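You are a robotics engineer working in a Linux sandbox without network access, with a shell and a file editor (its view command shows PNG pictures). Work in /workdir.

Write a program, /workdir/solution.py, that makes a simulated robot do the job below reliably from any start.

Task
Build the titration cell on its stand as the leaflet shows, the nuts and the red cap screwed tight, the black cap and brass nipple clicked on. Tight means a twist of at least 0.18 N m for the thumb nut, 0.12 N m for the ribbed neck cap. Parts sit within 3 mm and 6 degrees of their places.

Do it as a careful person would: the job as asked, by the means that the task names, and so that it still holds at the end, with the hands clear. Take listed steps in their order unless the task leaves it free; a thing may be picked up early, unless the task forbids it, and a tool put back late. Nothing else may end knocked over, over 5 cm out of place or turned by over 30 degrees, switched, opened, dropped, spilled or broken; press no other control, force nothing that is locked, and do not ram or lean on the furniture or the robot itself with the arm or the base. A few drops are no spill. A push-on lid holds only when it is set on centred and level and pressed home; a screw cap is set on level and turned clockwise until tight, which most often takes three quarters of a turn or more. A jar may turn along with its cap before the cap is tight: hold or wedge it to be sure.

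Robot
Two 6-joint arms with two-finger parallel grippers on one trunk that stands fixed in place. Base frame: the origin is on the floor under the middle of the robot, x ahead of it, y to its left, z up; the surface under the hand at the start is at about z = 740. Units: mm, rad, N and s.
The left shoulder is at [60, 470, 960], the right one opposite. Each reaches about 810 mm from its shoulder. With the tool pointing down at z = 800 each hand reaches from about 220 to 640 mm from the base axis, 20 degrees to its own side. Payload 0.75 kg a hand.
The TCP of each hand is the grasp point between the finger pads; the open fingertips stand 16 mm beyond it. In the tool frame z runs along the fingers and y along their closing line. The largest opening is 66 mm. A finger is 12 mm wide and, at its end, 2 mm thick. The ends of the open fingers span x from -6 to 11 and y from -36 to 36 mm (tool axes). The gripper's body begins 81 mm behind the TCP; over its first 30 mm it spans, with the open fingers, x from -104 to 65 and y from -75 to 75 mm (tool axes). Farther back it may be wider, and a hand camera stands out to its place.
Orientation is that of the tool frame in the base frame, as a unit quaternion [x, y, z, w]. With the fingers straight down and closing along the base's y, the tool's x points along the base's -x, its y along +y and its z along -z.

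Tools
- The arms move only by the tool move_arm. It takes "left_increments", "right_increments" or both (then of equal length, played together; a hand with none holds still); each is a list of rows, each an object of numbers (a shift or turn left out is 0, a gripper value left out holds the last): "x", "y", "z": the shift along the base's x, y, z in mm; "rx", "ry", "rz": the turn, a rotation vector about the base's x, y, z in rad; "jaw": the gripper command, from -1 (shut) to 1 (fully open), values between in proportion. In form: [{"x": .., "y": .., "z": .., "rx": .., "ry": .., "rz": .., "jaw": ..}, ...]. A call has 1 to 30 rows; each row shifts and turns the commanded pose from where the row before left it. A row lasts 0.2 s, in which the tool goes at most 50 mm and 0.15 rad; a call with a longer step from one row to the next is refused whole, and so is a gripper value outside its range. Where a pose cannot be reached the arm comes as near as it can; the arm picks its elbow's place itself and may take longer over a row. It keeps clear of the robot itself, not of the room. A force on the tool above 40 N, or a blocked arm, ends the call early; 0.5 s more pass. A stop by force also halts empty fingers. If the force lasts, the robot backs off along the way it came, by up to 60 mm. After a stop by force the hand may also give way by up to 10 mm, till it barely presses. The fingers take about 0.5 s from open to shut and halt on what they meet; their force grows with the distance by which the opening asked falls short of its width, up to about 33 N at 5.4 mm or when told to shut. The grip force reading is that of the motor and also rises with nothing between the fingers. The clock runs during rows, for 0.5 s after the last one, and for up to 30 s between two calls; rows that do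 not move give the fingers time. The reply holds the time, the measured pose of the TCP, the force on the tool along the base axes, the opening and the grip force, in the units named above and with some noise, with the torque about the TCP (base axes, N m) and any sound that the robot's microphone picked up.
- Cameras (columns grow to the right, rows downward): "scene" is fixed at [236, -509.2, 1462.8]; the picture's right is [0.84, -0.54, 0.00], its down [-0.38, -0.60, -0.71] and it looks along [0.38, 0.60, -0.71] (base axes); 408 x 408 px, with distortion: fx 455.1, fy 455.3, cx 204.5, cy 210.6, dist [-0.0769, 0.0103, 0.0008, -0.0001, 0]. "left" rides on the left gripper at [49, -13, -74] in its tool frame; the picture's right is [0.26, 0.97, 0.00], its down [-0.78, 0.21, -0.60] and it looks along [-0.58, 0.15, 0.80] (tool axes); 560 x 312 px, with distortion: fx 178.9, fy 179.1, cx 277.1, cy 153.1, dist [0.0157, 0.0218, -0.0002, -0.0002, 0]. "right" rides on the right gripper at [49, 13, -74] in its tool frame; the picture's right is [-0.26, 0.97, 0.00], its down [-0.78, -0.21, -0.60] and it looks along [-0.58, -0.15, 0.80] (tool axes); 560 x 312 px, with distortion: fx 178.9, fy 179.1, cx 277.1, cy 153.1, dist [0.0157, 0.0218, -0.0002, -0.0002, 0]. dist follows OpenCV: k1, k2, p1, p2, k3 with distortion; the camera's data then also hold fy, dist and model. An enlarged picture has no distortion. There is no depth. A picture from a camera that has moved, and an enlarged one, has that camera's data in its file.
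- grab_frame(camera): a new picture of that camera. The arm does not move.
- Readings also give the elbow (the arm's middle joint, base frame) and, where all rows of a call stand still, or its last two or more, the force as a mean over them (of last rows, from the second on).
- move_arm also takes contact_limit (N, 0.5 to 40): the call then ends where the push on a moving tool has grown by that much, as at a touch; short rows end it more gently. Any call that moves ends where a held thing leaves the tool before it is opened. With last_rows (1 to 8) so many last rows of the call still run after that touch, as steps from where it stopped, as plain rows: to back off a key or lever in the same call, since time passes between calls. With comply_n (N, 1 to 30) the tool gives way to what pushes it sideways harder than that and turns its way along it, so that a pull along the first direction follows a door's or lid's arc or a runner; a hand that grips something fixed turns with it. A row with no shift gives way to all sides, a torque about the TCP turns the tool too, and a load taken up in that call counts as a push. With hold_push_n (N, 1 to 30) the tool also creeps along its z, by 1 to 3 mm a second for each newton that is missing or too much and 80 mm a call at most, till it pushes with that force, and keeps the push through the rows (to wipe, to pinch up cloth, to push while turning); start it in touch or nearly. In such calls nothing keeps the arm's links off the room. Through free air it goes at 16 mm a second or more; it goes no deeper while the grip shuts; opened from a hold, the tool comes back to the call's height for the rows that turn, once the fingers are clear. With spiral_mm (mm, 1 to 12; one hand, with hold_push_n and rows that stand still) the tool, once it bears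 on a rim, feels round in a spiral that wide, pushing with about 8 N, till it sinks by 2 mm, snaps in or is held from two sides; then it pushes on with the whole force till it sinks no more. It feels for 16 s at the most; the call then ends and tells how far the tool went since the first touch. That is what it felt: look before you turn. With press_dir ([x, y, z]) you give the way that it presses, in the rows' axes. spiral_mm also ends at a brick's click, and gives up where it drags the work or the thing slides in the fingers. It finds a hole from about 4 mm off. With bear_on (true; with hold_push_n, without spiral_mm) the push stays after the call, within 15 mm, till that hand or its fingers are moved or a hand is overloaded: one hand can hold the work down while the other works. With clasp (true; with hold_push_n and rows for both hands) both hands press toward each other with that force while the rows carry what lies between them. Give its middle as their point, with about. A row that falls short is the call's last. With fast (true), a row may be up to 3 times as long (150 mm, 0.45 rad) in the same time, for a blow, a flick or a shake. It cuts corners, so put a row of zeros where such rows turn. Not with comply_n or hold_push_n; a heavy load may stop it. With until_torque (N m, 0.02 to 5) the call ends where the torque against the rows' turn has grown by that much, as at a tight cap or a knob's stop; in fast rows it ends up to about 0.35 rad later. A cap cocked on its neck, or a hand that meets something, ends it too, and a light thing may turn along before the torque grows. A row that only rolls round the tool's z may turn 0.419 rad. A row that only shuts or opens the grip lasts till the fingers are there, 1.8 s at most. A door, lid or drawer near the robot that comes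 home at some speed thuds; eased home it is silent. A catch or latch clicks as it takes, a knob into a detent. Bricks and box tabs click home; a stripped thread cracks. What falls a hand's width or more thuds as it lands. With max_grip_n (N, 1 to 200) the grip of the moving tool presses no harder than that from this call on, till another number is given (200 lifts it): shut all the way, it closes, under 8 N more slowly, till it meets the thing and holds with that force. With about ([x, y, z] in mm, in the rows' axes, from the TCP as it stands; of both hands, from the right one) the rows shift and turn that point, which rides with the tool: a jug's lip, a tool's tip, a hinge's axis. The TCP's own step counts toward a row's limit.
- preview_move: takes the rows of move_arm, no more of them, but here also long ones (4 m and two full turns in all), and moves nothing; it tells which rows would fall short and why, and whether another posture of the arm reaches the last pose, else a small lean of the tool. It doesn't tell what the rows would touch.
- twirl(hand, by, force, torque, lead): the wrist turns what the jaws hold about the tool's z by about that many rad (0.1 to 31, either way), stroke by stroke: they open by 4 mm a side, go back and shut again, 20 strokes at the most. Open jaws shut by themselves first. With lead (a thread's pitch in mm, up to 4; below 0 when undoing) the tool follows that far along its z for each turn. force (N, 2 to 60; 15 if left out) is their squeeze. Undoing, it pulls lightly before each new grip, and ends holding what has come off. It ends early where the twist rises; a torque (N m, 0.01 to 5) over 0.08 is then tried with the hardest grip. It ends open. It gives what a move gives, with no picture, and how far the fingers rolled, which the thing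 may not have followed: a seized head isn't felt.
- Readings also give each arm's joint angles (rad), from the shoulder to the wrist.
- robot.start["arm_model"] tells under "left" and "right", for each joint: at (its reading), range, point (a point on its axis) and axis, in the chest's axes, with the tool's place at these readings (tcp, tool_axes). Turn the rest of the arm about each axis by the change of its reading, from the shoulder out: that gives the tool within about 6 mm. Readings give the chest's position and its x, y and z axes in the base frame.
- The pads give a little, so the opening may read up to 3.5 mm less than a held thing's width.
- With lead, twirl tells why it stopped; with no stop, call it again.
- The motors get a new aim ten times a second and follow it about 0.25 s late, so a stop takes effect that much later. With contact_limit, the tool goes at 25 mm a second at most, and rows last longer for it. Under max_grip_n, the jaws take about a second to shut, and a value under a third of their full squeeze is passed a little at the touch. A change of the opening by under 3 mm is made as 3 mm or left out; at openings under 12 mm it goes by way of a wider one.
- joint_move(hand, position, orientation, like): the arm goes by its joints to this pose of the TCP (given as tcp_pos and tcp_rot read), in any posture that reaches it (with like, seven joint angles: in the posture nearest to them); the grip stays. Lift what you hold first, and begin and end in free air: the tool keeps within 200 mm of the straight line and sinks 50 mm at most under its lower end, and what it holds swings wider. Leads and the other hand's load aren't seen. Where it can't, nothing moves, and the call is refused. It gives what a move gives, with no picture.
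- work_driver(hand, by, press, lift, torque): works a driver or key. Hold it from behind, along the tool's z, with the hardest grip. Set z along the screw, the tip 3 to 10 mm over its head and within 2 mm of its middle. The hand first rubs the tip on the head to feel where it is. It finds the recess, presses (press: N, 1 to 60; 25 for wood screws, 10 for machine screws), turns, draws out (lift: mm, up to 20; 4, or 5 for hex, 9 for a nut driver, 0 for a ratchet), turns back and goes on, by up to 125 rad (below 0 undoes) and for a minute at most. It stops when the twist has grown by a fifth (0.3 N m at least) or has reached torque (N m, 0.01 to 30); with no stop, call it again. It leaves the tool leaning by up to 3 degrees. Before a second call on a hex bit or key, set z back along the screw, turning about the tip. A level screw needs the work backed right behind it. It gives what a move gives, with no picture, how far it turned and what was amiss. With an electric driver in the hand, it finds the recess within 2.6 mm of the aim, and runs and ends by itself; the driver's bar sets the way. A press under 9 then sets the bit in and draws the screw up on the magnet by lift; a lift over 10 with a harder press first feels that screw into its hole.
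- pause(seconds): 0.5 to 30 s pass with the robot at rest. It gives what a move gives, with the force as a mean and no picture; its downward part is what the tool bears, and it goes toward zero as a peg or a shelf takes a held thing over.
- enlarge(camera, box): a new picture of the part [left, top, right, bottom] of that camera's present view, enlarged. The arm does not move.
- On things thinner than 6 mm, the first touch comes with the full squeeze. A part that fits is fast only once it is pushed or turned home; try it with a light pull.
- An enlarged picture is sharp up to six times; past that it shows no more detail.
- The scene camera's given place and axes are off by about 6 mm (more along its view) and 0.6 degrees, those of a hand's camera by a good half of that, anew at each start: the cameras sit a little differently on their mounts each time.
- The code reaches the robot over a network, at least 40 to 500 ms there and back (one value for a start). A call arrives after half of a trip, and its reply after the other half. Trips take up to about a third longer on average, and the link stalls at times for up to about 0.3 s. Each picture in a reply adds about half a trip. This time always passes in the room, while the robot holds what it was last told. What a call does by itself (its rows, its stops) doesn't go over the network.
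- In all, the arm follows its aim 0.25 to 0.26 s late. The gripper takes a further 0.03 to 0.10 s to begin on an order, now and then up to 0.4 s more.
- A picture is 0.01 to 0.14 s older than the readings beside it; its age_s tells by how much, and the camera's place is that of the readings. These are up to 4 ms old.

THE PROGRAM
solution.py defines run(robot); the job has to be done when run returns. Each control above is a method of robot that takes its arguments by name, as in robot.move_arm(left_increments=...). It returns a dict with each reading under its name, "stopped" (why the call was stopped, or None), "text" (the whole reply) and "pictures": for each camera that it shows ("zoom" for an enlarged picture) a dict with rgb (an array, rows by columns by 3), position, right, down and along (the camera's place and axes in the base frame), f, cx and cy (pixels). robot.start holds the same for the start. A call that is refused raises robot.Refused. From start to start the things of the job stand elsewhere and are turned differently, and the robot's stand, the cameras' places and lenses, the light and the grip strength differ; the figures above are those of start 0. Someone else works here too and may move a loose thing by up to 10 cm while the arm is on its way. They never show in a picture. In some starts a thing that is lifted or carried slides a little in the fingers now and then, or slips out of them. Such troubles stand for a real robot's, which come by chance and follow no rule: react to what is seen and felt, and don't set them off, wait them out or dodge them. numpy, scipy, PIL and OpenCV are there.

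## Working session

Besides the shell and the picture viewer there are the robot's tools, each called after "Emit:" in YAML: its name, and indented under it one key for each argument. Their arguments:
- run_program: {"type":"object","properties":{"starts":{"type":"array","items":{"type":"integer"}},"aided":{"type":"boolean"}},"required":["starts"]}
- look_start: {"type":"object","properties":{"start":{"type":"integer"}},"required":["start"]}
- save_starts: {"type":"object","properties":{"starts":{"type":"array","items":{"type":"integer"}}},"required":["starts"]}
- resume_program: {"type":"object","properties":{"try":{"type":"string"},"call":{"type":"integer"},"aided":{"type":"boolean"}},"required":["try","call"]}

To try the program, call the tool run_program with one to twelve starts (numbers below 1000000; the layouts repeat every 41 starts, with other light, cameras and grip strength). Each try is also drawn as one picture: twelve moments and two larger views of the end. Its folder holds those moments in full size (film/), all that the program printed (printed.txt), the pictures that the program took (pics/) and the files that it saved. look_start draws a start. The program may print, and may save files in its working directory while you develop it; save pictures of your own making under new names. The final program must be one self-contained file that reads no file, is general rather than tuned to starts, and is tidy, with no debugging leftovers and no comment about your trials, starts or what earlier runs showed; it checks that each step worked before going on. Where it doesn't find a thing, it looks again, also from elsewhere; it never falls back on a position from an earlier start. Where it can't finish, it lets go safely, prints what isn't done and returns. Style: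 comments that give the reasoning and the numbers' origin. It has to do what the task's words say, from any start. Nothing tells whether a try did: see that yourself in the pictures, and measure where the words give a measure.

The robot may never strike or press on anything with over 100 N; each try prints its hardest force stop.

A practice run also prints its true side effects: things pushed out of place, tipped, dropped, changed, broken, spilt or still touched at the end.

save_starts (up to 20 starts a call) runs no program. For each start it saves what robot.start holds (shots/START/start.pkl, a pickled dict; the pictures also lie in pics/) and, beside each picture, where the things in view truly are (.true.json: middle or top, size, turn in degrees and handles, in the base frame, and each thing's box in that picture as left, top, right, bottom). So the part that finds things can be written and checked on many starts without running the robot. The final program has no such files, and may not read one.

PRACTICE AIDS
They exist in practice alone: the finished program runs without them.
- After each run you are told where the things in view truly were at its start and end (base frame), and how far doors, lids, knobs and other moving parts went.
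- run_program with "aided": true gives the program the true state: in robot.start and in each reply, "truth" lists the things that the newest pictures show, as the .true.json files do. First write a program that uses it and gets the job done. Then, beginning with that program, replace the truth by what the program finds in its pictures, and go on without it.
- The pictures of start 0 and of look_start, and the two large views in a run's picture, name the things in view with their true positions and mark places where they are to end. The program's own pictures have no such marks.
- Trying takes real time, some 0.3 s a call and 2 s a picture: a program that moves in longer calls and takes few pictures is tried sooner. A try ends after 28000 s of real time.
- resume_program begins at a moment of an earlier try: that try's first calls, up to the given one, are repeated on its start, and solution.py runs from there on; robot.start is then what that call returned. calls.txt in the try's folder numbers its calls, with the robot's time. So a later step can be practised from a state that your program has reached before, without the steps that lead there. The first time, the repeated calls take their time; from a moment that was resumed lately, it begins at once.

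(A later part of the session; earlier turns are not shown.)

```bash
cd /workdir; cat src/30_belief.py src/40_arm.py
```

```text
# ----------------------------------------------------------------------------
# What is known, and how well. One Kalman filter holds the errors of the arms'
# readings, of the cameras' mounts and of the place of every thing, so that
# each picture both finds things and calibrates the robot.
# ----------------------------------------------------------------------------

class Belief:
    def __init__(self):
        self.cov = np.zeros((0, 0))
        self.owners = []

    def enlist(self, owner, spread):
        first = len(self.cov)
        owner.belief, owner.states = self, slice(first, first + len(spread))
        self.cov = np.pad(self.cov, (0, len(spread)))
        self.owners.append(owner)
        self.reset(owner.states, spread)

    def reset(self, states, spread):
        self.fade(states, 0.0, spread)

    def fade(self, states, keep, spread):
        """Keeps a share of what is known of these states; the rest is new chance."""
        self.cov[states] *= keep
        self.cov[:, states] *= keep
        self.cov[states, states] += (1 - keep ** 2) * np.diag(np.square(spread))

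    def update(self, A, prior, found, information):
        """The quantities A x, whose covariance was `prior`, came out as
        `found` in a fit that added this much information."""
        gain = np.linalg.solve(prior, A @ self.cov).T
        after = np.linalg.inv(np.linalg.inv(prior) + information)
        change = gain @ found
        self.cov -= gain @ (prior - after) @ gain.T
        self.cov = (self.cov + self.cov.T) / 2
        for owner in self.owners:
            owner.absorb(change[owner.states])


class Frame:
    """A pose in a parent's axes; its six states are a shift and a turn."""

    def __init__(self, belief, parent, p, R, spread):
        self.parent, self.p, self.R = parent, np.array(p, float), np.array(R, float)
        belief.enlist(self, spread)

    def base(self):
        return self.parent.pose() if self.parent else (np.zeros(3), np.eye(3))

    def pose(self):
        p, R = self.base()
        return p + R @ self.p, R @ self.R

    def point(self, *local):
        p, R = self.pose()
        return p + R @ local

    def jacobian(self, about):
        """How the states shift the point `about` of this frame, and turn it."""
        J = self.parent.jacobian(about) if self.parent else np.zeros((6, len(self.belief.cov)))
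        p, R = self.base()
        J[:, self.states] += twist_map(p + R @ self.p, R, about)
        return J

    def absorb(self, change):
        self.p, self.R = self.p + change[:3], turn(change[3:]) @ self.R

    def put(self, parent, p, R, spread):
        self.parent, self.p, self.R = parent, np.array(p, float), np.array(R, float)
        self.belief.reset(self.states, spread)

    def hand_to(self, parent, spread):
        """Stays where it is, but goes with another parent from now on."""
        (p, R), (p0, R0) = self.pose(), parent.pose()
        self.put(parent, (p - p0) @ R0, R0.T @ R, spread)

    def loosen(self, spread):
        self.belief.cov[self.states, self.states] += np.diag(np.square(spread))

    def supports(self):
        """Itself, what it rests on, and so on down to the bench."""
        return [self] + (self.parent.supports() if self.parent else [])

    def rides_on(self, other):
        return self is other or (self.parent is not None and self.parent.rides_on(other))


class Body:
    """Solids at a pose."""

    def __init__(self, solids, p, R):
        self.solids, self.p, self.R = solids, p, R
        self.corners = np.vstack([s.corners for s in solids]) @ R.T + p
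        low, high = self.corners.min(0), self.corners.max(0)
        self.middle, self.size = (low + high) / 2, norm(high - low) / 2

    def moved(self, twist, about):
        W = turn(twist[3:])
        return Body(self.solids, about + W @ (self.p - about) + twist[:3], W @ self.R)

    def local(self, P):
        return (P - self.p) @ self.R

    def edges(self, eye, step):
        found = [s.edges(self.local(eye), step) for s in self.solids if s.drawn]
        P, T, N = (np.vstack(a) @ self.R.T for a in zip(*found))
        return P + self.p, T, N

    def hides(self, eye, P):
        hidden = np.zeros(len(P), bool)
        near = np.flatnonzero(norm(np.cross(unit(P - eye), self.middle - eye)) < self.size)
        for solid in self.solids if len(near) else ():
            hidden[near] |= solid.hides(self.local(eye), self.local(P[near]))
        return hidden

    def clearance(self, P, far):
        """The least distance to the points, or `far` if that is less."""
        Q = self.local(P[norm(P - self.middle) < self.size + far])
        for solid in self.solids if len(Q) else ():
            near = ((Q > solid.corners.min(0) - far) & (Q < solid.corners.max(0) + far)).all(1)
            if near.any():
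                far = min(far, solid.distance(Q[near]).min())
        return far


class Thing(Frame):
    """A thing of the job. Its home is the pocket or hole that it comes from, if any."""

    def __init__(self, belief, name, kind, home):
        super().__init__(belief, None, np.zeros(3), np.eye(3), np.zeros(6))
        self.name, self.kind, self.home = name, kind, home

    def body(self):
        return Body(self.kind.solids, *self.pose())


# ----------------------------------------------------------------------------
# The arms.
# ----------------------------------------------------------------------------

# Link lengths and the upper arm's crook, as they follow from the joints'
# points in robot.start["arm_model"].
UPPER_ARM, FOREARM, HAND, CROOK = 305.85, 300.0, 199.8, 0.19597
OPENING = 66.0

# How far the real hand may be from the readings. The task's "2 to 6 degrees"
# are mostly fixed offsets of the joints; then come bending under the arm's
# weight (rad per N m) and the shoulder's place and lean.
ARM_SPREAD = [0.035] * 6 + [0, 3e-4, 5e-4, 5e-3, 5e-3, 0] + [2, 2, 2, 0.004, 0.004, 0]
# What that model leaves over; it is new after about 100 mm of travel.
SLACK_SPREAD = [0.25] * 3 + [0.0015] * 3

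# A joint stops short of its aim: it sags (rad per N m of weight), and its
# friction holds it back against the way it moves (rad, and rad per N m).
# These are first guesses; Arm.lag learns the rest from the readings.
SAG = np.array([0, -2.4, -1.3, -15, 0, 0]) / 1000
DRAG = np.array([2.6, 7.0, 7.5, 2.0, 3.0, 3.0]) / 1000
LOAD_DRAG = np.array([0, 1.2, 0, 0, 0, 0]) / 1000
# The joints' stiffness (N m per rad), from their lag while the hand presses.
STIFFNESS = np.array([180, 250, 550, 25, 40, 19])


class Arm:
    """Steers the real hand, not the command, and is the frame of that hand."""
    parent = None
    rides_on = Frame.rides_on
    point = Frame.point

    def __init__(self, robot, belief, side):
        self.robot, self.side, self.sign = robot, side, 1 if side == "right" else -1
        model = robot.start["arm_model"][side]
        self.shoulder = np.add(model["point"][1], robot.start["chest position"])
        self.limits = np.delete(model["range"], 2, 0)      # the third joint is a dummy
        # Near a straight wrist its two rolls race each other, and the hand strays
        # from its readings by degrees. The wrist is therefore kept bent one way.
        self.limits[4, 0] = 0.31
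        self.q = np.delete(model["at"], 2)
        self.gap, self.force = robot.start[side + "_finger_gap"], np.zeros(3)
        self.errors = np.zeros(len(ARM_SPREAD) + len(SLACK_SPREAD))
        belief.enlist(self, ARM_SPREAD + SLACK_SPREAD)
        self.way, self.lag = np.ones(6), np.zeros((2, 6))
        self.aim = self.command = self.other = None
        self.held, self.snapped = 0.0, False      # the opening with which it holds a thing

    # --- kinematics ---

    def chain(self, q):
        """The hand's pose, and each joint's axis and a point on it."""
        swung = rz(self.sign * q[0])
        elbow = self.shoulder + swung @ ry(q[1] + CROOK)[:, 2] * UPPER_ARM
        fore = swung @ ry(q[1] + q[2])
        wrist = elbow + fore[:, 2] * FOREARM
        rolled = fore @ rz(self.sign * q[3])
        R = rolled @ ry(q[4]) @ rz(self.sign * q[5])
        axes = np.array([self.sign * EZ, swung[:, 1], swung[:, 1],
                         self.sign * fore[:, 2], rolled[:, 1], self.sign * R[:, 2]])
        pivots = np.array([self.shoulder, self.shoulder, elbow, wrist, wrist, wrist])
        return wrist + R[:, 2] * HAND, R, axes, pivots

    def rates(self, q):
        p, _, axes, pivots = self.chain(q)
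        return np.vstack([np.cross(axes, p - pivots).T, axes.T])

    def weight(self, q):
        """Torque of the arm's weight at each joint (N m), from rough masses (kg)."""
        _, R, axes, pivots = self.chain(q)
        shoulder, elbow, wrist = pivots[1:4]
        places = np.array([(shoulder + elbow) / 2, (elbow + wrist) / 2, wrist, wrist + 80 * R[:, 2]])
        masses = np.array([1.2, 1.0, 0.4, 0.9]) * (np.arange(6)[:, None] <= [1, 2, 3, 5])
        moments = masses @ places - masses.sum(1)[:, None] * pivots
        return -9.81e-3 * (moments[:, 1] * axes[:, 0] - moments[:, 0] * axes[:, 1])

    def bent(self, q):
        return q + self.errors[:6] + self.errors[6:12] * self.weight(q)

    def pose(self, q=None):
        """Where the real hand is at these readings."""
        p, R, _, _ = self.chain(self.bent(self.q if q is None else q))
        W, e = turn(self.errors[15:18]), self.errors
        return self.shoulder + W @ (p - self.shoulder) + e[12:15] + e[18:21], turn(e[21:]) @ W @ R

    def solve(self, p, R):
        """The readings at which the real hand has this pose; None if out of reach."""
        W, e = turn(self.errors[15:18]), self.errors
        R = W.T @ turn(-e[21:]) @ R
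        wrist = (p - e[12:15] - e[18:21] - self.shoulder) @ W - R[:, 2] * HAND
        cos = (wrist @ wrist - UPPER_ARM ** 2 - FOREARM ** 2) / (2 * UPPER_ARM * FOREARM)
        # Nearly straight, the elbow answers a mm with a degree; folded up, the
        # hand comes too near the upper arm and the trunk.
        if not -0.75 < cos < 0.985:
            return None
        bend = np.arccos(cos)
        rise = (np.arctan2(norm(wrist[:2]), wrist[2])
                - np.arctan2(FOREARM * np.sin(bend), UPPER_ARM + FOREARM * cos))
        M = (rz(bearing(wrist)) @ ry(rise + bend)).T @ R
        q = np.array([self.sign * bearing(wrist), rise - CROOK, bend + CROOK,
                      self.sign * bearing(M[:, 2]), lean(M), self.sign * np.arctan2(M[2, 1], -M[2, 0])])
        q = q - (self.bent(q) - q)
        return q if ((q > self.limits[:, 0] + 0.03) & (q < self.limits[:, 1] - 0.03)).all() else None

    def strain(self, q):
        """How awkward a posture is, counted like mm of clearance: a nearly straight elbow
        or wrist, a forearm rolled over, and most of all a joint with no way left to go."""
        if q is None:
            return np.inf
        bend, spare = q[2] - CROOK, np.minimum(q - self.limits[:, 0], self.limits[:, 1] - q).min()
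        return (12 * max(0, 0.65 - bend) + 10 * max(0, 0.55 - q[4]) + 0.5 * abs(q[3])
                + 80 * max(0, 0.35 - bend, 0.13 - spare))

    def jacobian(self, about):
        J = np.zeros((6, len(self.belief.cov)))
        p = self.pose()[0]
        at_hand = twist_map(p, np.eye(3), about)
        joints = at_hand @ self.rates(self.bent(self.q))
        J[:, self.states] = np.hstack([joints, joints * self.weight(self.q),
                                       twist_map(self.shoulder, np.eye(3), about), at_hand])
        return J

    def absorb(self, change):
        self.errors += change

    def bodies(self, q=None):
        """Its two fingers, its palm and its two links."""
        q = self.q if q is None else q
        (p, R), joints = self.pose(q), self.chain(self.bent(q))[3][1:4]
        return ([Body([FINGER], p + s * R[:, 1] * self.gap / 2, R * [1, s, 1]) for s in (1, -1)] + [Body(PALM, p, R)]
                + [Body([LINK], a, swing(EZ, unit(b - a))) for a, b in zip(joints, joints[1:])])

    def sharpened(self, q, p, R=None):
        """Joint readings come in whole mrad; a pose read with them is finer."""
        p0, R0, _, _ = self.chain(q)
        J = self.rates(q)
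        A, b = [np.eye(6) / 4e-4, J[:3] / 0.08], [np.zeros(6), (p - p0) / 0.08]
        if R is not None:
            A, b = [np.eye(6) / 4e-3, J[:3] / 0.05, J[3:] / 2e-4], [b[0], (p - p0) / 0.05, rotvec(R @ R0.T) / 2e-4]
        return q + np.linalg.lstsq(np.vstack(A), np.concatenate(b), rcond=None)[0]

    def note(self, reply):
        q = self.sharpened(np.delete(reply[self.side + "_joint angles"], 2), reply[self.side + "_tcp_pos"])
        keep = np.exp(-norm(self.rates(q) @ (q - self.q) * [1, 1, 1, 200, 200, 200]) / 100)
        self.belief.fade(slice(self.states.stop - 6, self.states.stop), keep, SLACK_SPREAD)
        self.errors[18:] *= keep
        self.q, self.gap = q, reply[self.side + "_finger_gap"]
        self.force = np.array(reply.get(self.side + "_mean force", reply[self.side + "_ft_force"]))

    # --- motion ---

    def call(self, name, **arguments):
        try:
            reply = getattr(self.robot, name)(**arguments)
        except self.robot.Refused as refusal:
            raise Hitch("the robot refused a move: %s" % refusal)
        self.note(reply)
        self.other.note(reply)
        self.snapped |= "snap" in reply["text"]
        return reply

    def lead(self, q, push=np.zeros(3)):
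        """By how much the aim has to be ahead for the joints to come to q and push so.
        A goal beyond what the hand touches would not do for a push: the shoulder
        stays behind, the wrist goes on, and the push is askew."""
        weight = self.weight(q)
        return (SAG * weight + self.way * (DRAG + LOAD_DRAG * abs(weight))
                + (self.lag[0] * (1 - self.way) + self.lag[1] * (1 + self.way)) / 2
                + push @ self.rates(q)[:3] / 1000 / STIFFNESS)

    def relax(self):
        """Aims at where the hand would stay without friction, so that it neither
        presses on what it holds nor creeps when it is shaken."""
        self.way = np.zeros(6)
        self.send(self.rows([self.q + self.lead(self.q)]))

    def anchor(self):
        """Rows only add to the command, which no reading gives. A joint move to where
        the hand is makes the command known; where that fails, the reading is near it.
        An elbow that has snapped through is bent back on the way."""
        self.aim = self.q + self.lead(self.q) + max(CROOK + 0.15 - self.q[2], 0) * np.array([0, -0.5, 1, 0, -0.5, 0])
        p, R, _, _ = self.chain(self.aim)
        try:
            failed = self.call("joint_move", hand=self.side, position=p.tolist(), like=np.insert(self.aim, 2, 0).tolist(),
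                               orientation=Rotation.from_matrix(R).as_quat().tolist())["stopped"]
        except Hitch:
            failed = True
        self.aim = self.q if failed else self.aim
        self.command = self.chain(self.aim)[:2]

    def rows(self, aims, most=0.13):
        """Rows through these joint aims, split to stay under 50 mm and `most` rad."""
        rows = []
        for aim in aims:
            steps = np.array([self.rates(q) @ (aim - self.aim) for q in (self.aim, (self.aim + aim) / 2, aim)])
            count = 1 + int(max(norm(steps[:, :3]).max() / 42, norm(steps[:, 3:]).max() / most))
            for q in np.linspace(self.aim, aim, count + 1)[1:]:
                (p, R, _, _), (p0, R0) = self.chain(q), self.command
                # Rounded as the robot rounds them, or the command would drift.
                shift, spin = (p - p0).round(1), (rotvec(R @ R0.T) / DEG).round(2) * DEG
                self.command = p0 + shift, turn(spin) @ R0
                rows.append(dict(zip(("x", "y", "z", "rx", "ry", "rz"), np.r_[shift, spin].tolist())))
            self.aim = aim
        return rows

    def send(self, rows, **options):
        for first in range(0, len(rows), 30):
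            reply = self.call("move_arm", **{self.side + "_increments": rows[first:first + 30]}, **options)
            reply["stopped"] = reply["stopped"] or "out of reach" in reply["text"]
            if reply["stopped"]:
                self.anchor()
                break
        if self.gap < min(0.5 * self.held, 2.5):
            self.held = 0.0
            raise Hitch("it slipped out of the %s hand" % self.side)
        return reply

    def follow(self, path, learn=0.6, jaw=None, push=np.zeros(3)):
        """Through these readings, one to a row, with friction allowed for."""
        aims, last = [], self.q
        for q in path:
            self.way = np.where(abs(q - last) > 5e-4, np.sign(q - last), self.way)
            aims.append(q + self.lead(q, push))
            last = q
        rows = self.rows(aims)
        if jaw is not None and not self.held:
            rows[0]["jaw"] = float(2 * jaw / OPENING - 1)
        if self.send(rows)["stopped"]:
            raise Hitch("the %s arm was stopped on its way" % self.side)
        # Each aim also has some chance error, so only a share of a miss is learnt.
        miss = learn * np.clip(path[-1] - self.q, -0.02, 0.02)
        self.lag = np.clip(self.lag + miss * (0.75 + np.outer([-0.25, 0.25], self.way)), -0.05, 0.05)

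    def bear(self, q, force):
        """Pushes straight down from q."""
        return self.send(self.rows([q + self.lead(q, -force * EZ)]))

    def roll(self, to, step, **options):
        """Turns the last joint alone, `step` rad to a row; the others rest on their friction."""
        return self.send(self.rows([np.r_[self.aim[:5], self.sign * to]], step), **options)

    def joint_path(self, start, goal, step=30):
        """Evenly in the joints, about `step` mm to a row."""
        change = goal - start
        span = max(norm(self.rates((start + goal) / 2)[:3] @ change), abs(change).max() * 250)
        return list(np.linspace(start, goal, 2 + int(span / step))[1:])

    def line(self, start, goal, step=10):
        """Straight from one pose to another; None if some of it is out of reach."""
        shift, spin = goal[0] - start[0], rotvec(goal[1] @ start[1].T)
        count = 1 + int(max(norm(shift), norm(spin) * 150) / step)
        path = [self.solve(start[0] + k * shift, turn(k * spin) @ start[1])
                for k in np.arange(1, count + 1) / count]
        return None if any(q is None for q in path) else path

    def eased(self, path):
        """The same path with its last step drawn out, so that nothing overshoots."""
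        before = path[-2] if len(path) > 1 else self.q
        return path[:-1] + [before + k * (path[-1] - before) for k in (0.6, 0.9, 1)]

    def jaw(self, opening):
        self.held = 0.0
        self.send([{"jaw": float(2 * opening / OPENING - 1)}, {}])
```

```bash
cd /workdir; cat src/10_geometry.py src/20_parts.py
```

```text
import collections
import contextlib
import itertools

import cv2
import numpy as np
from scipy.spatial import ConvexHull
from scipy.spatial.transform import Rotation

EX, EY, EZ = np.eye(3)
DEG = np.pi / 180


class Trouble(Exception):
    """The job cannot go on; the text says why."""


class Hitch(Trouble):
    """Something went otherwise than planned, which calls for a new look and a new try."""


# ----------------------------------------------------------------------------
# Geometry. Lengths are in mm and angles in rad; a pose is a pair (p, R).
# ----------------------------------------------------------------------------

def norm(v):
    return np.linalg.norm(v, axis=-1)


def unit(v):
    v = np.asarray(v, float)
    return v / np.maximum(norm(v), 1e-12)[..., None]


def wrap(angle):
    return (angle + np.pi) % (2 * np.pi) - np.pi


def turn(w):
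    """The rotation matrix of a rotation vector."""
    return cv2.Rodrigues(np.asarray(w, float))[0]


def rotvec(R):
    return Rotation.from_matrix(R).as_rotvec()


def ry(angle):
    c, s = np.cos(angle), np.sin(angle)
    return np.array([[c, 0, s], [0, 1, 0], [-s, 0, c]])


def rz(angle):
    c, s = np.cos(angle), np.sin(angle)
    return np.array([[c, -s, 0], [s, c, 0], [0, 0, 1]])


def bearing(v):
    return np.arctan2(v[1], v[0])


def swing(a, b):
    """The shortest rotation that takes the direction a to the direction b."""
    axis = np.cross(a, b)
    return turn(unit(axis) * np.arctan2(norm(axis), np.dot(a, b)))


def lean(R):
    """The angle between a frame's z and its parent's."""
    return np.arccos(np.clip(R[2, 2], -1, 1))


def tool(azimuth, tilt, roll=0.0):
    """A hand pointing down, its fingers then swung out by tilt toward azimuth."""
    return rz(azimuth) @ ry(np.pi - tilt) @ rz(roll)


def twist_map(p, R, about):
    """Takes a small shift and turn of the point p, in the axes R, to the
    shift of the point `about` and the turn, in the base's axes."""
    return np.block([[R, np.cross(R.T, about - p).T], [np.zeros((3, 3)), R]])


class Lathe:
    """A solid of revolution about z: a closed profile of (radius, height),
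    running outward along the bottom, up the outside and back over the top.

    glass: hides nothing.  plain: corners that leave no line in a picture.
    lines: further circles that do.  drawn=False: only blocks views and moves.
    """

    def __init__(self, profile, at=(0, 0, 0), glass=False, plain=(), lines=(), drawn=True):
        self.profile, self.at = np.array(profile, float), np.array(at, float)
        self.glass, self.plain, self.lines, self.drawn = glass, plain, lines, drawn
        self.sides = np.roll(self.profile, -1, 0) - self.profile
        self.radius = self.profile[:, 0].max()
        self.corners = self.at + list(itertools.product(
            (-self.radius, self.radius), (-self.radius, self.radius),
            (self.profile[:, 1].min(), self.profile[:, 1].max())))

    def edges(self, eye, step):
        """Points, tangents and outward normals of its circles and its outline."""
        def ring(r, z, normal, a):
            c, s = np.cos(a), np.sin(a)
            return (np.stack([r * c, r * s, z + 0 * a], 1), np.stack([-s, c, 0 * a], 1),
                    np.stack([normal[0] * c, normal[0] * s, normal[1] + 0 * a], 1))

        def around(r):
            count = max(12, int(2 * np.pi * r / step))
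            return (np.arange(count) + 0.5) * 2 * np.pi / count

        eye = eye - self.at
        normals = unit(self.sides[:, ::-1] * [1, -1])
        found = [ring(r, z, (0.7, 0.7), around(r)) for r, z in self.lines]
        for i, ((r, z), side, normal) in enumerate(zip(self.profile, self.sides, normals)):
            if r > 0 and i not in self.plain:
                found.append(ring(r, z, unit(normal + normals[i - 1]), around(r)))
            # The outline of a cone is the two lines where a ray just grazes it.
            if side[1] > 0.5 * step:
                cos = (r - normal[1] * (eye[2] - z) / normal[0]) / max(norm(eye[:2]), 1e-6)
                count = max(1, int(norm(side) / step))
                k = (np.arange(count) + 0.5) / count
                for sign in (1, -1) if abs(cos) < 1 else ():
                    a = np.full(count, bearing(eye) + sign * np.arccos(cos))
                    P, _, N = ring(r + k * side[0], z + k * side[1], normal, a)
                    found.append((P, ring(0, 0, unit(side), a)[2], N))
        P, T, N = (np.vstack(a) for a in zip(*found))
        return P + self.at, T, N

    def hides(self, eye, P):
        """Which of the sight lines from the eye to the points it cuts."""
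        hidden = np.zeros(len(P), bool)
        o, d = eye - self.at, P - eye
        dd, od, oo = (d[:, :2] ** 2).sum(1) + 1e-9, d[:, :2] @ o[:2], o[:2] @ o[:2]
        near = np.flatnonzero(oo - od * od / dd < self.radius ** 2)
        if self.glass or not len(near):
            return hidden
        dd, od, dz = dd[near], od[near], d[near, 2] + 1e-9
        for (r0, z0), (r1, z1) in zip(self.profile, self.profile + self.sides):
            if abs(z1 - z0) < 1e-6:
                t = (z0 - o[2]) / dz
                rr = oo + 2 * t * od + t * t * dd
                hidden[near] |= (t > 0) & (t < 1) & ((rr - r0 * r0) * (rr - r1 * r1) < 0)
            elif r0 + r1 > 0:
                k = (r1 - r0) / (z1 - z0)
                m = r0 + k * (o[2] - z0)
                a, b = dd - (k * dz) ** 2 + 1e-12, od - m * k * dz
                square = b * b - a * (oo - m * m)
                for sign in (1, -1):
                    t = (sign * np.sqrt(np.maximum(square, 0)) - b) / a
                    z = o[2] + t * dz
                    hidden[near] |= (square > 0) & (t > 0) & (t < 1) & ((z - z0) * (z - z1) < 0)
        return hidden

    def distance(self, P):
        """From the points to its surface; below zero inside."""
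        d = (np.c_[norm((P - self.at)[:, :2]), P[:, 2] - self.at[2]])[:, None] - self.profile
        t = np.clip((d * self.sides).sum(2) / ((self.sides ** 2).sum(1) + 1e-9), 0, 1)
        level = d[..., 1] / (self.sides[:, 1] + 1e-9)
        crossed = (level >= 0) & (level < 1) & (d[..., 0] < level * self.sides[:, 0])
        return norm(d - t[..., None] * self.sides).min(1) * np.where(crossed.sum(1) % 2, -1, 1)


class Hull:
    """The convex solid spanned by some corners. It blocks views and moves."""
    drawn = False

    def __init__(self, corners):
        self.corners = np.array(corners, float)
        self.mesh = ConvexHull(self.corners)
        self.planes = np.unique(self.mesh.equations.round(6), axis=0)

    def hides(self, eye, P):
        rate = (P - eye) @ self.planes[:, :3].T + 1e-9
        t = -(self.planes[:, :3] @ eye + self.planes[:, 3]) / rate
        enter = np.where(rate < 0, t, 0).max(1)
        return np.maximum(enter, 0) < np.where(rate > 0, t, 1).min(1).clip(max=1)

    def distance(self, P):
        return (P @ self.planes[:, :3].T + self.planes[:, 3]).max(1)


class Block(Hull):
    """A box between two corners. Rounded edges show only as its outline."""

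    def __init__(self, low, high, drawn=True, rounding=0.0):
        self.middle, self.half = np.add(high, low) / 2, np.subtract(high, low) / 2
        self.drawn, self.rounding = drawn, rounding
        signs = np.array(list(itertools.product((1, -1), repeat=3)))
        super().__init__(np.vstack([self.middle + signs * (self.half - rounding * (1 - axis))
                                    for axis in np.eye(3)[:3 if rounding else 1]]))

    def edges(self, eye, step):
        found, axes, inner = [(np.zeros((0, 3)),) * 3], np.eye(3), self.half - self.rounding
        for a, s1, s2 in itertools.product(range(3), (1, -1), (1, -1)):
            count = max(1, int(2 * inner[a] / step))
            k = (2 * np.arange(count)[:, None] + 1) / count - 1
            side = s1 * axes[a - 1] + s2 * axes[a - 2]
            at, normal = self.middle + side * inner, 0.7 * side
            if self.rounding:
                normal = unit(np.cross(axes[a], at - eye))
                normal *= np.sign(normal @ side)
            if (normal * side >= 0).all():
                found.append((at + self.rounding * normal + k * axes[a] * inner, axes[a] + 0 * k, normal + 0 * k))
        return tuple(np.vstack(a) for a in zip(*found))

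    def distance(self, P):
        out = abs(P - self.middle) - self.half
        return norm(np.maximum(out, 0)) + np.minimum(out.max(1), 0)


def skin(solid, step):
    """Points about `step` apart on a solid's surface."""
    found = []
    if isinstance(solid, Lathe):
        for corner, side in zip(solid.profile, solid.sides):
            for r, z in np.linspace(corner, corner + side, 2 + int(norm(side) / step))[1:]:
                a = np.linspace(0, 2 * np.pi, 1 + int(2 * np.pi * r / step), endpoint=False)
                found.append(solid.at + np.c_[r * np.cos(a), r * np.sin(a), z + 0 * a])
        return np.vstack(found)
    for triangle in solid.corners[solid.mesh.simplices]:
        n = 1 + int(2 * norm(triangle - triangle[[1, 2, 0]]).max() / step)
        found.append(np.array([(i, j, n - i - j) for i in range(n + 1) for j in range(n + 1 - i)]) / n @ triangle)
    P = np.vstack(found)
    return np.vstack([solid.corners, P[np.unique((P // step).astype(int), axis=0, return_index=True)[1]]])


# ----------------------------------------------------------------------------
# The parts. Their sizes were measured by fitting outlines to enlarged pictures.
# A part's origin lies on its axis, in the face that bears it when it is fitted.
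# ----------------------------------------------------------------------------

TABLE = 740.0


class Grip:
    """Where the fingers take a thing.

    band: the heights between which they may hold it.  width: its thickness there.
    at: the upright line that they close on.  wall: or the radius of a wall round
    that line.
    """

    def __init__(self, band, width, at=(0, 0), wall=0.0):
        self.band, self.width, self.at, self.wall = band, width, at, wall

    def places(self, R):
        """For a hand turned so in the thing's axes, where it has the middle of its
        pads (x = 3.5) on the line and their lowest corner at the foot of the band.
        The tips go well past the line; short of it they squeeze a round thing out."""
        low, high = self.band
        middle, past, cos, sin = (low + min(high, low + 16)) / 2, 8, -R[2, 2], norm(R[:2, 2])
        if cos > 0.5:
            past = max((middle - low - 5 * sin) / cos, 4.5)
            middle = low + 5 * sin + past * cos
        return [[*self.at, middle] - R @ [3.5, y, 16 - past] for y in {self.wall, -self.wall}]


class Kind:
    """What is alike in all things of one sort.

    colour: what catches the eye on it, if anything does.  patch: the middle and
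    radius of that, if it is not the whole.  keyed: its turn about z matters.
    """

    def __init__(self, solids, grip=None, colour=None, patch=None, keyed=False):
        self.solids, self.grip, self.colour, self.keyed = solids, grip, colour, keyed
        self.skin = np.vstack([skin(s, 3 + np.ptp(s.corners[:, 0]) / 30) for s in solids])
        self.foot, self.top = self.skin[:, 2].min(), self.skin[:, 2].max()
        self.radius = norm(self.skin[:, :2]).max()
        self.patch = np.array(patch or (0, 0, (self.foot + self.top) / 2, self.radius))

    def rests(self):
        """The turns in which it can lie on a level top: upright, on its side, upside
        down. On an end it stays only if it may lean by 11 degrees without toppling."""
        if self.keyed:
            return [np.eye(3)]
        outline = np.c_[norm(self.skin[:, :2]), self.skin[:, 2] - self.skin[:, 2].mean()].round(2)
        hull, faces = ConvexHull(np.vstack([outline, outline * [-1, 1]])), []
        for ends, (out, up, offset) in zip(hull.points[hull.simplices], hull.equations):
            along = ends @ [up, -out]
            faces.append((min(-along.min(), along.max()) / -offset, np.arctan2(out, -up)))
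        side = max(face for face in faces if 1 < face[1] < 2.1)[1]
        ends = [abs(angle) for margin, angle in faces if margin > 0.2 and abs(np.sin(angle)) < 0.01]
        return [ry(angle) for angle in sorted([side, *ends])]


def tube(bore, outside, low, high, **options):
    return Lathe([(bore, low), (outside, low), (outside, high), (bore, high)], **options)


def rod(*outline, **options):
    """A solid through these (radius, height) corners, from the bottom up."""
    return Lathe([(0, outline[0][1]), *outline, (0, outline[-1][1])], **options)


def mark(radius, height, x, y):
    """A circle that shows on a face."""
    return Lathe([(0, height - 0.1), (radius, height), (0, height)], (x, y, 0), glass=True)


# Colours as View.tints measures them against the bench top.
BLACK, BLUE, BRASS = (0.05, -0.03, -0.42), (-0.39, 0.54, -0.3), (0.27, -0.72, -0.18)
GREEN, ORANGE, RED = (-0.65, -0.45, -0.33), (0.63, -1.0, -0.12), (1.05, 0.0, -0.25)
PALE_BLUE, YELLOW = (-0.19, 0.28, -0.16), (0.24, -1.22, -0.17)

PORTS = {"green": (-16.5, -16.5), "yellow": (16.5, 16.5), "blue": (-16.5, 16.5)}
NECK = (16.5, -16.5)
POSTS = ((-55, 0), (55, 0))

STAND = Kind([Block((-74.9, -64.8, 0), (74.9, 64.8, 40), rounding=3.8),
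              Lathe([(26.53, 40), (33.8, 40), (33.8, 52), (28.45, 52), (26.53, 50)])]
             + [rod((3.95, 40), (3.95, 144.7), (2.8, 147), at=(*at, 0)) for at in POSTS],
             Grip((43, 52), 7.3, wall=30.15), BLACK, (0, 0, 47, 40), keyed=True)
TRAY = Kind([Block((-105.4, -52.4, 0), (110, 47.9, 10))], None, PALE_BLUE, (0, 0, 10, 70), keyed=True)
RACK = Kind([Block((-105, -20, 78), (105, 20, 89.7)), Block((-105, -35, 0), (105, 35, 7)),
             Block((-105, -20, 7), (-97, 20, 78)), Block((97, -20, 7), (105, 20, 78))],
            None, YELLOW, (75, 0, 102, 12), keyed=True)      # its patch is the indicator in it
LEAFLET = Kind([Block((0, -211, 0), (3, 211, 303))], keyed=True)

HEAD = Kind([Block((-37, -37, 0), (37, 37, 14)), Block((37, -17, 0), (71, 17, 14)),
             Block((-71, -17, 0), (-37, 17, 14)), tube(5.3, 7.5, 14, 28, at=(*NECK, 0), plain=(0,))]
            + [mark(4.6, 14, *at) for at in POSTS]
            + [mark(r, 14, *at) for at in PORTS.values() for r in (8.63, 14.45)],
            Grip((16.5, 28), 15.5, at=NECK), YELLOW, (*PORTS["yellow"], 14, 18), keyed=True)
CUP = Kind([Lathe([(0, 0), (25, 0), (25, 16), (33, 28), (33, 74.6), (31, 74.6), (31, 29), (23, 17), (23, 3), (0, 3)],
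                  glass=True, plain=(2, 3, 5, 6, 7, 8), lines=[(33, z) for z in (34.5, 46.5, 58.5)])],
           Grip((62, 74.6), 3.5, wall=32))
GASKET = Kind([Lathe([(35.2, -6), (37.4, -6), (37.4, 3.9), (30.2, 3.9), (30.2, 0), (35.2, 0)])],
              Grip((0.8, 3.9), 7.2, wall=33.8), ORANGE, (0, 0, 0, 45))
SPACER = Kind([Lathe([(4.4, 0), (8.92, 0), (8.92, 79.3), (6.2, 79.3), (4.4, 77)])], Grip((52, 75), 17.8),
              patch=(0, 0, 40, 24))
STIR_BAR = Kind([rod((2.2, 0), (3.85, 1.3), (4.45, 4), (4.45, 21), (3.85, 23.7), (2.2, 25), plain=(3, 4))],
                Grip((8, 17), 8.9), patch=(0, 0, 12.5, 9))
NUT = Kind([Lathe([(4.3, 0), (8.3, 0), (8.3, 4.9), (13.8, 4.9), (13.8, 15.7), (4.3, 15.7)])],
           Grip((3.5, 15.7), 27.6), BLACK)
SEPTUM = Kind([rod((4.8, -9.6), (4.8, 0), (7.55, 0), (7.55, 5.1))], Grip((0, 5.1), 15.1))
RED_CAP = Kind([Lathe([(8.3, 0), (12.43, 0), (12.43, 19.9), (4.4, 19.9), (4.4, 17), (8.3, 17)])],
               Grip((6, 19.9), 24.8), RED)
SLEEVE = Kind([Lathe([(5.55, -12.5), (8.2, -12.5), (8.2, 0), (10.44, 0), (10.44, 8.5), (7.3, 8.5), (5.55, 6.5)])],
              Grip((1.5, 8.5), 20.9))
GAS_INLET = Kind([rod((8.86, 0), (8.86, 19.7), (3.96, 19.7), (3.96, 27), (3, 28)),
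                  rod((2.5, -74), (2.5, -25), (4.8, -20), (4.8, 0))], Grip((6, 19.7), 17.7), GREEN, (0, 0, 10, 11))
INDICATOR = Kind([rod((8.9, 0), (8.9, 23.8), (3.96, 23.8), (3.96, 31), (3, 32)),
                  rod((3, -72), (4.8, -70), (4.8, 0), glass=True)], Grip((8, 23.8), 17.8), YELLOW, (0, 0, 12, 11))
GENERATOR = Kind([Lathe([(0, 0), (9.41, 0), (9.41, 27), (6.22, 27), (5.04, 25.8), (5.04, 14), (0, 14)],
                        lines=[(9.41, 13.5)]),
                  rod((3, -74), (4.8, -72), (4.8, 0), glass=True)], Grip((10, 27), 18.8), BLUE, (0, 0, 13, 11))
NIPPLE = Kind([Lathe([(4.2, 0), (7.48, 0), (7.48, 12.7), (2.9, 12.7), (2.9, 20), (2.2, 25.1), (0, 25.1), (0, 9),
                      (4.2, 9)], plain=(4,), lines=[(7.48, 8.6)])], Grip((3, 12.7), 15), BRASS)
BLACK_CAP = Kind([Lathe([(4.2, 0), (7.97, 0), (7.97, 14.9), (6, 17), (0, 17), (0, 9), (4.2, 9)],
                        lines=[(7.97, 9.2)])], Grip((3.5, 14.9), 15.9), BLACK)
BEAD_TUBE = Kind([rod((4.6, -11), (4.6, 0), (9, 0), (10.5, 2.8), (10.5, 33), (8, 37.2), plain=(4, 5)),
                  tube(5.5, 8, 37.2, 47.3, glass=True)], Grip((14, 32), 21), patch=(0, 0, 18, 18))
STOPPER = Kind([rod((4.8, -10), (4.8, 0), (7.87, 0), (7.87, 11.2))], Grip((2, 11.2), 15.7))

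# The tray's pockets, 55 mm apart and 6 deep, and the rack's holes, 50 mm apart.
POCKETS = {"first sleeve": (SLEEVE, -82.5, -27.5), "second sleeve": (SLEEVE, -27.5, -27.5),
           "third sleeve": (SLEEVE, 27.5, -27.5), "septum": (SEPTUM, 82.5, -27.5),
           "first spacer": (SPACER, -82.5, 27.5), "second spacer": (SPACER, -27.5, 27.5),
           "stir bar": (STIR_BAR, 27.5, 27.5), "stopper": (STOPPER, 82.5, 27.5)}
HOLES = {"gas inlet": (GAS_INLET, -75), "generator": (GENERATOR, -25),
         "bead tube": (BEAD_TUBE, 25), "indicator": (INDICATOR, 75)}
# In the order of the search: what has been found is not taken for something smaller.
LOOSE = {"head": HEAD, "gasket": GASKET, "red cap": RED_CAP, "first nut": NUT, "second nut": NUT,
         "black cap": BLACK_CAP, "nipple": NIPPLE, "cup": CUP}

# The gripper in the tool's axes, carved from pictures of it. A finger's y
# counts from its inner face.
FINGER = Hull([(x, y, z) for z, xs, ys in (
    (16, (-1.5, 8.5), (0, 2)), (0, (-8, 12.5), (0, 8.5)), (-30, (-21, 22), (2, 22)),
    (-48, (-28, 30), (4, 25.5)), (-70, (-21, 22), (5, 27))) for x in xs for y in ys])
PALM = [Hull([(i * x, j * y, z) for x, y in ((22, 75), (38, 30)) for i in (1, -1) for j in (1, -1)
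              for z in (-70, -106)]),
        Block((-38, -32, -200), (38, 32, -106), drawn=False),
        Block((-104, -30, -150), (-38, 30, -92), drawn=False),
        Block((40, -24, -92), (63, 24, -68), drawn=False)]
FINGER_SKIN = np.vstack([(P := skin(FINGER, 2.5))[P[:, 2] > -5], (P := skin(FINGER, 6))[P[:, 2] <= -5]])
PALM_SKIN = np.vstack([skin(solid, 9) for solid in PALM])
LINK = rod((45, -45), (45, 345), drawn=False)
```

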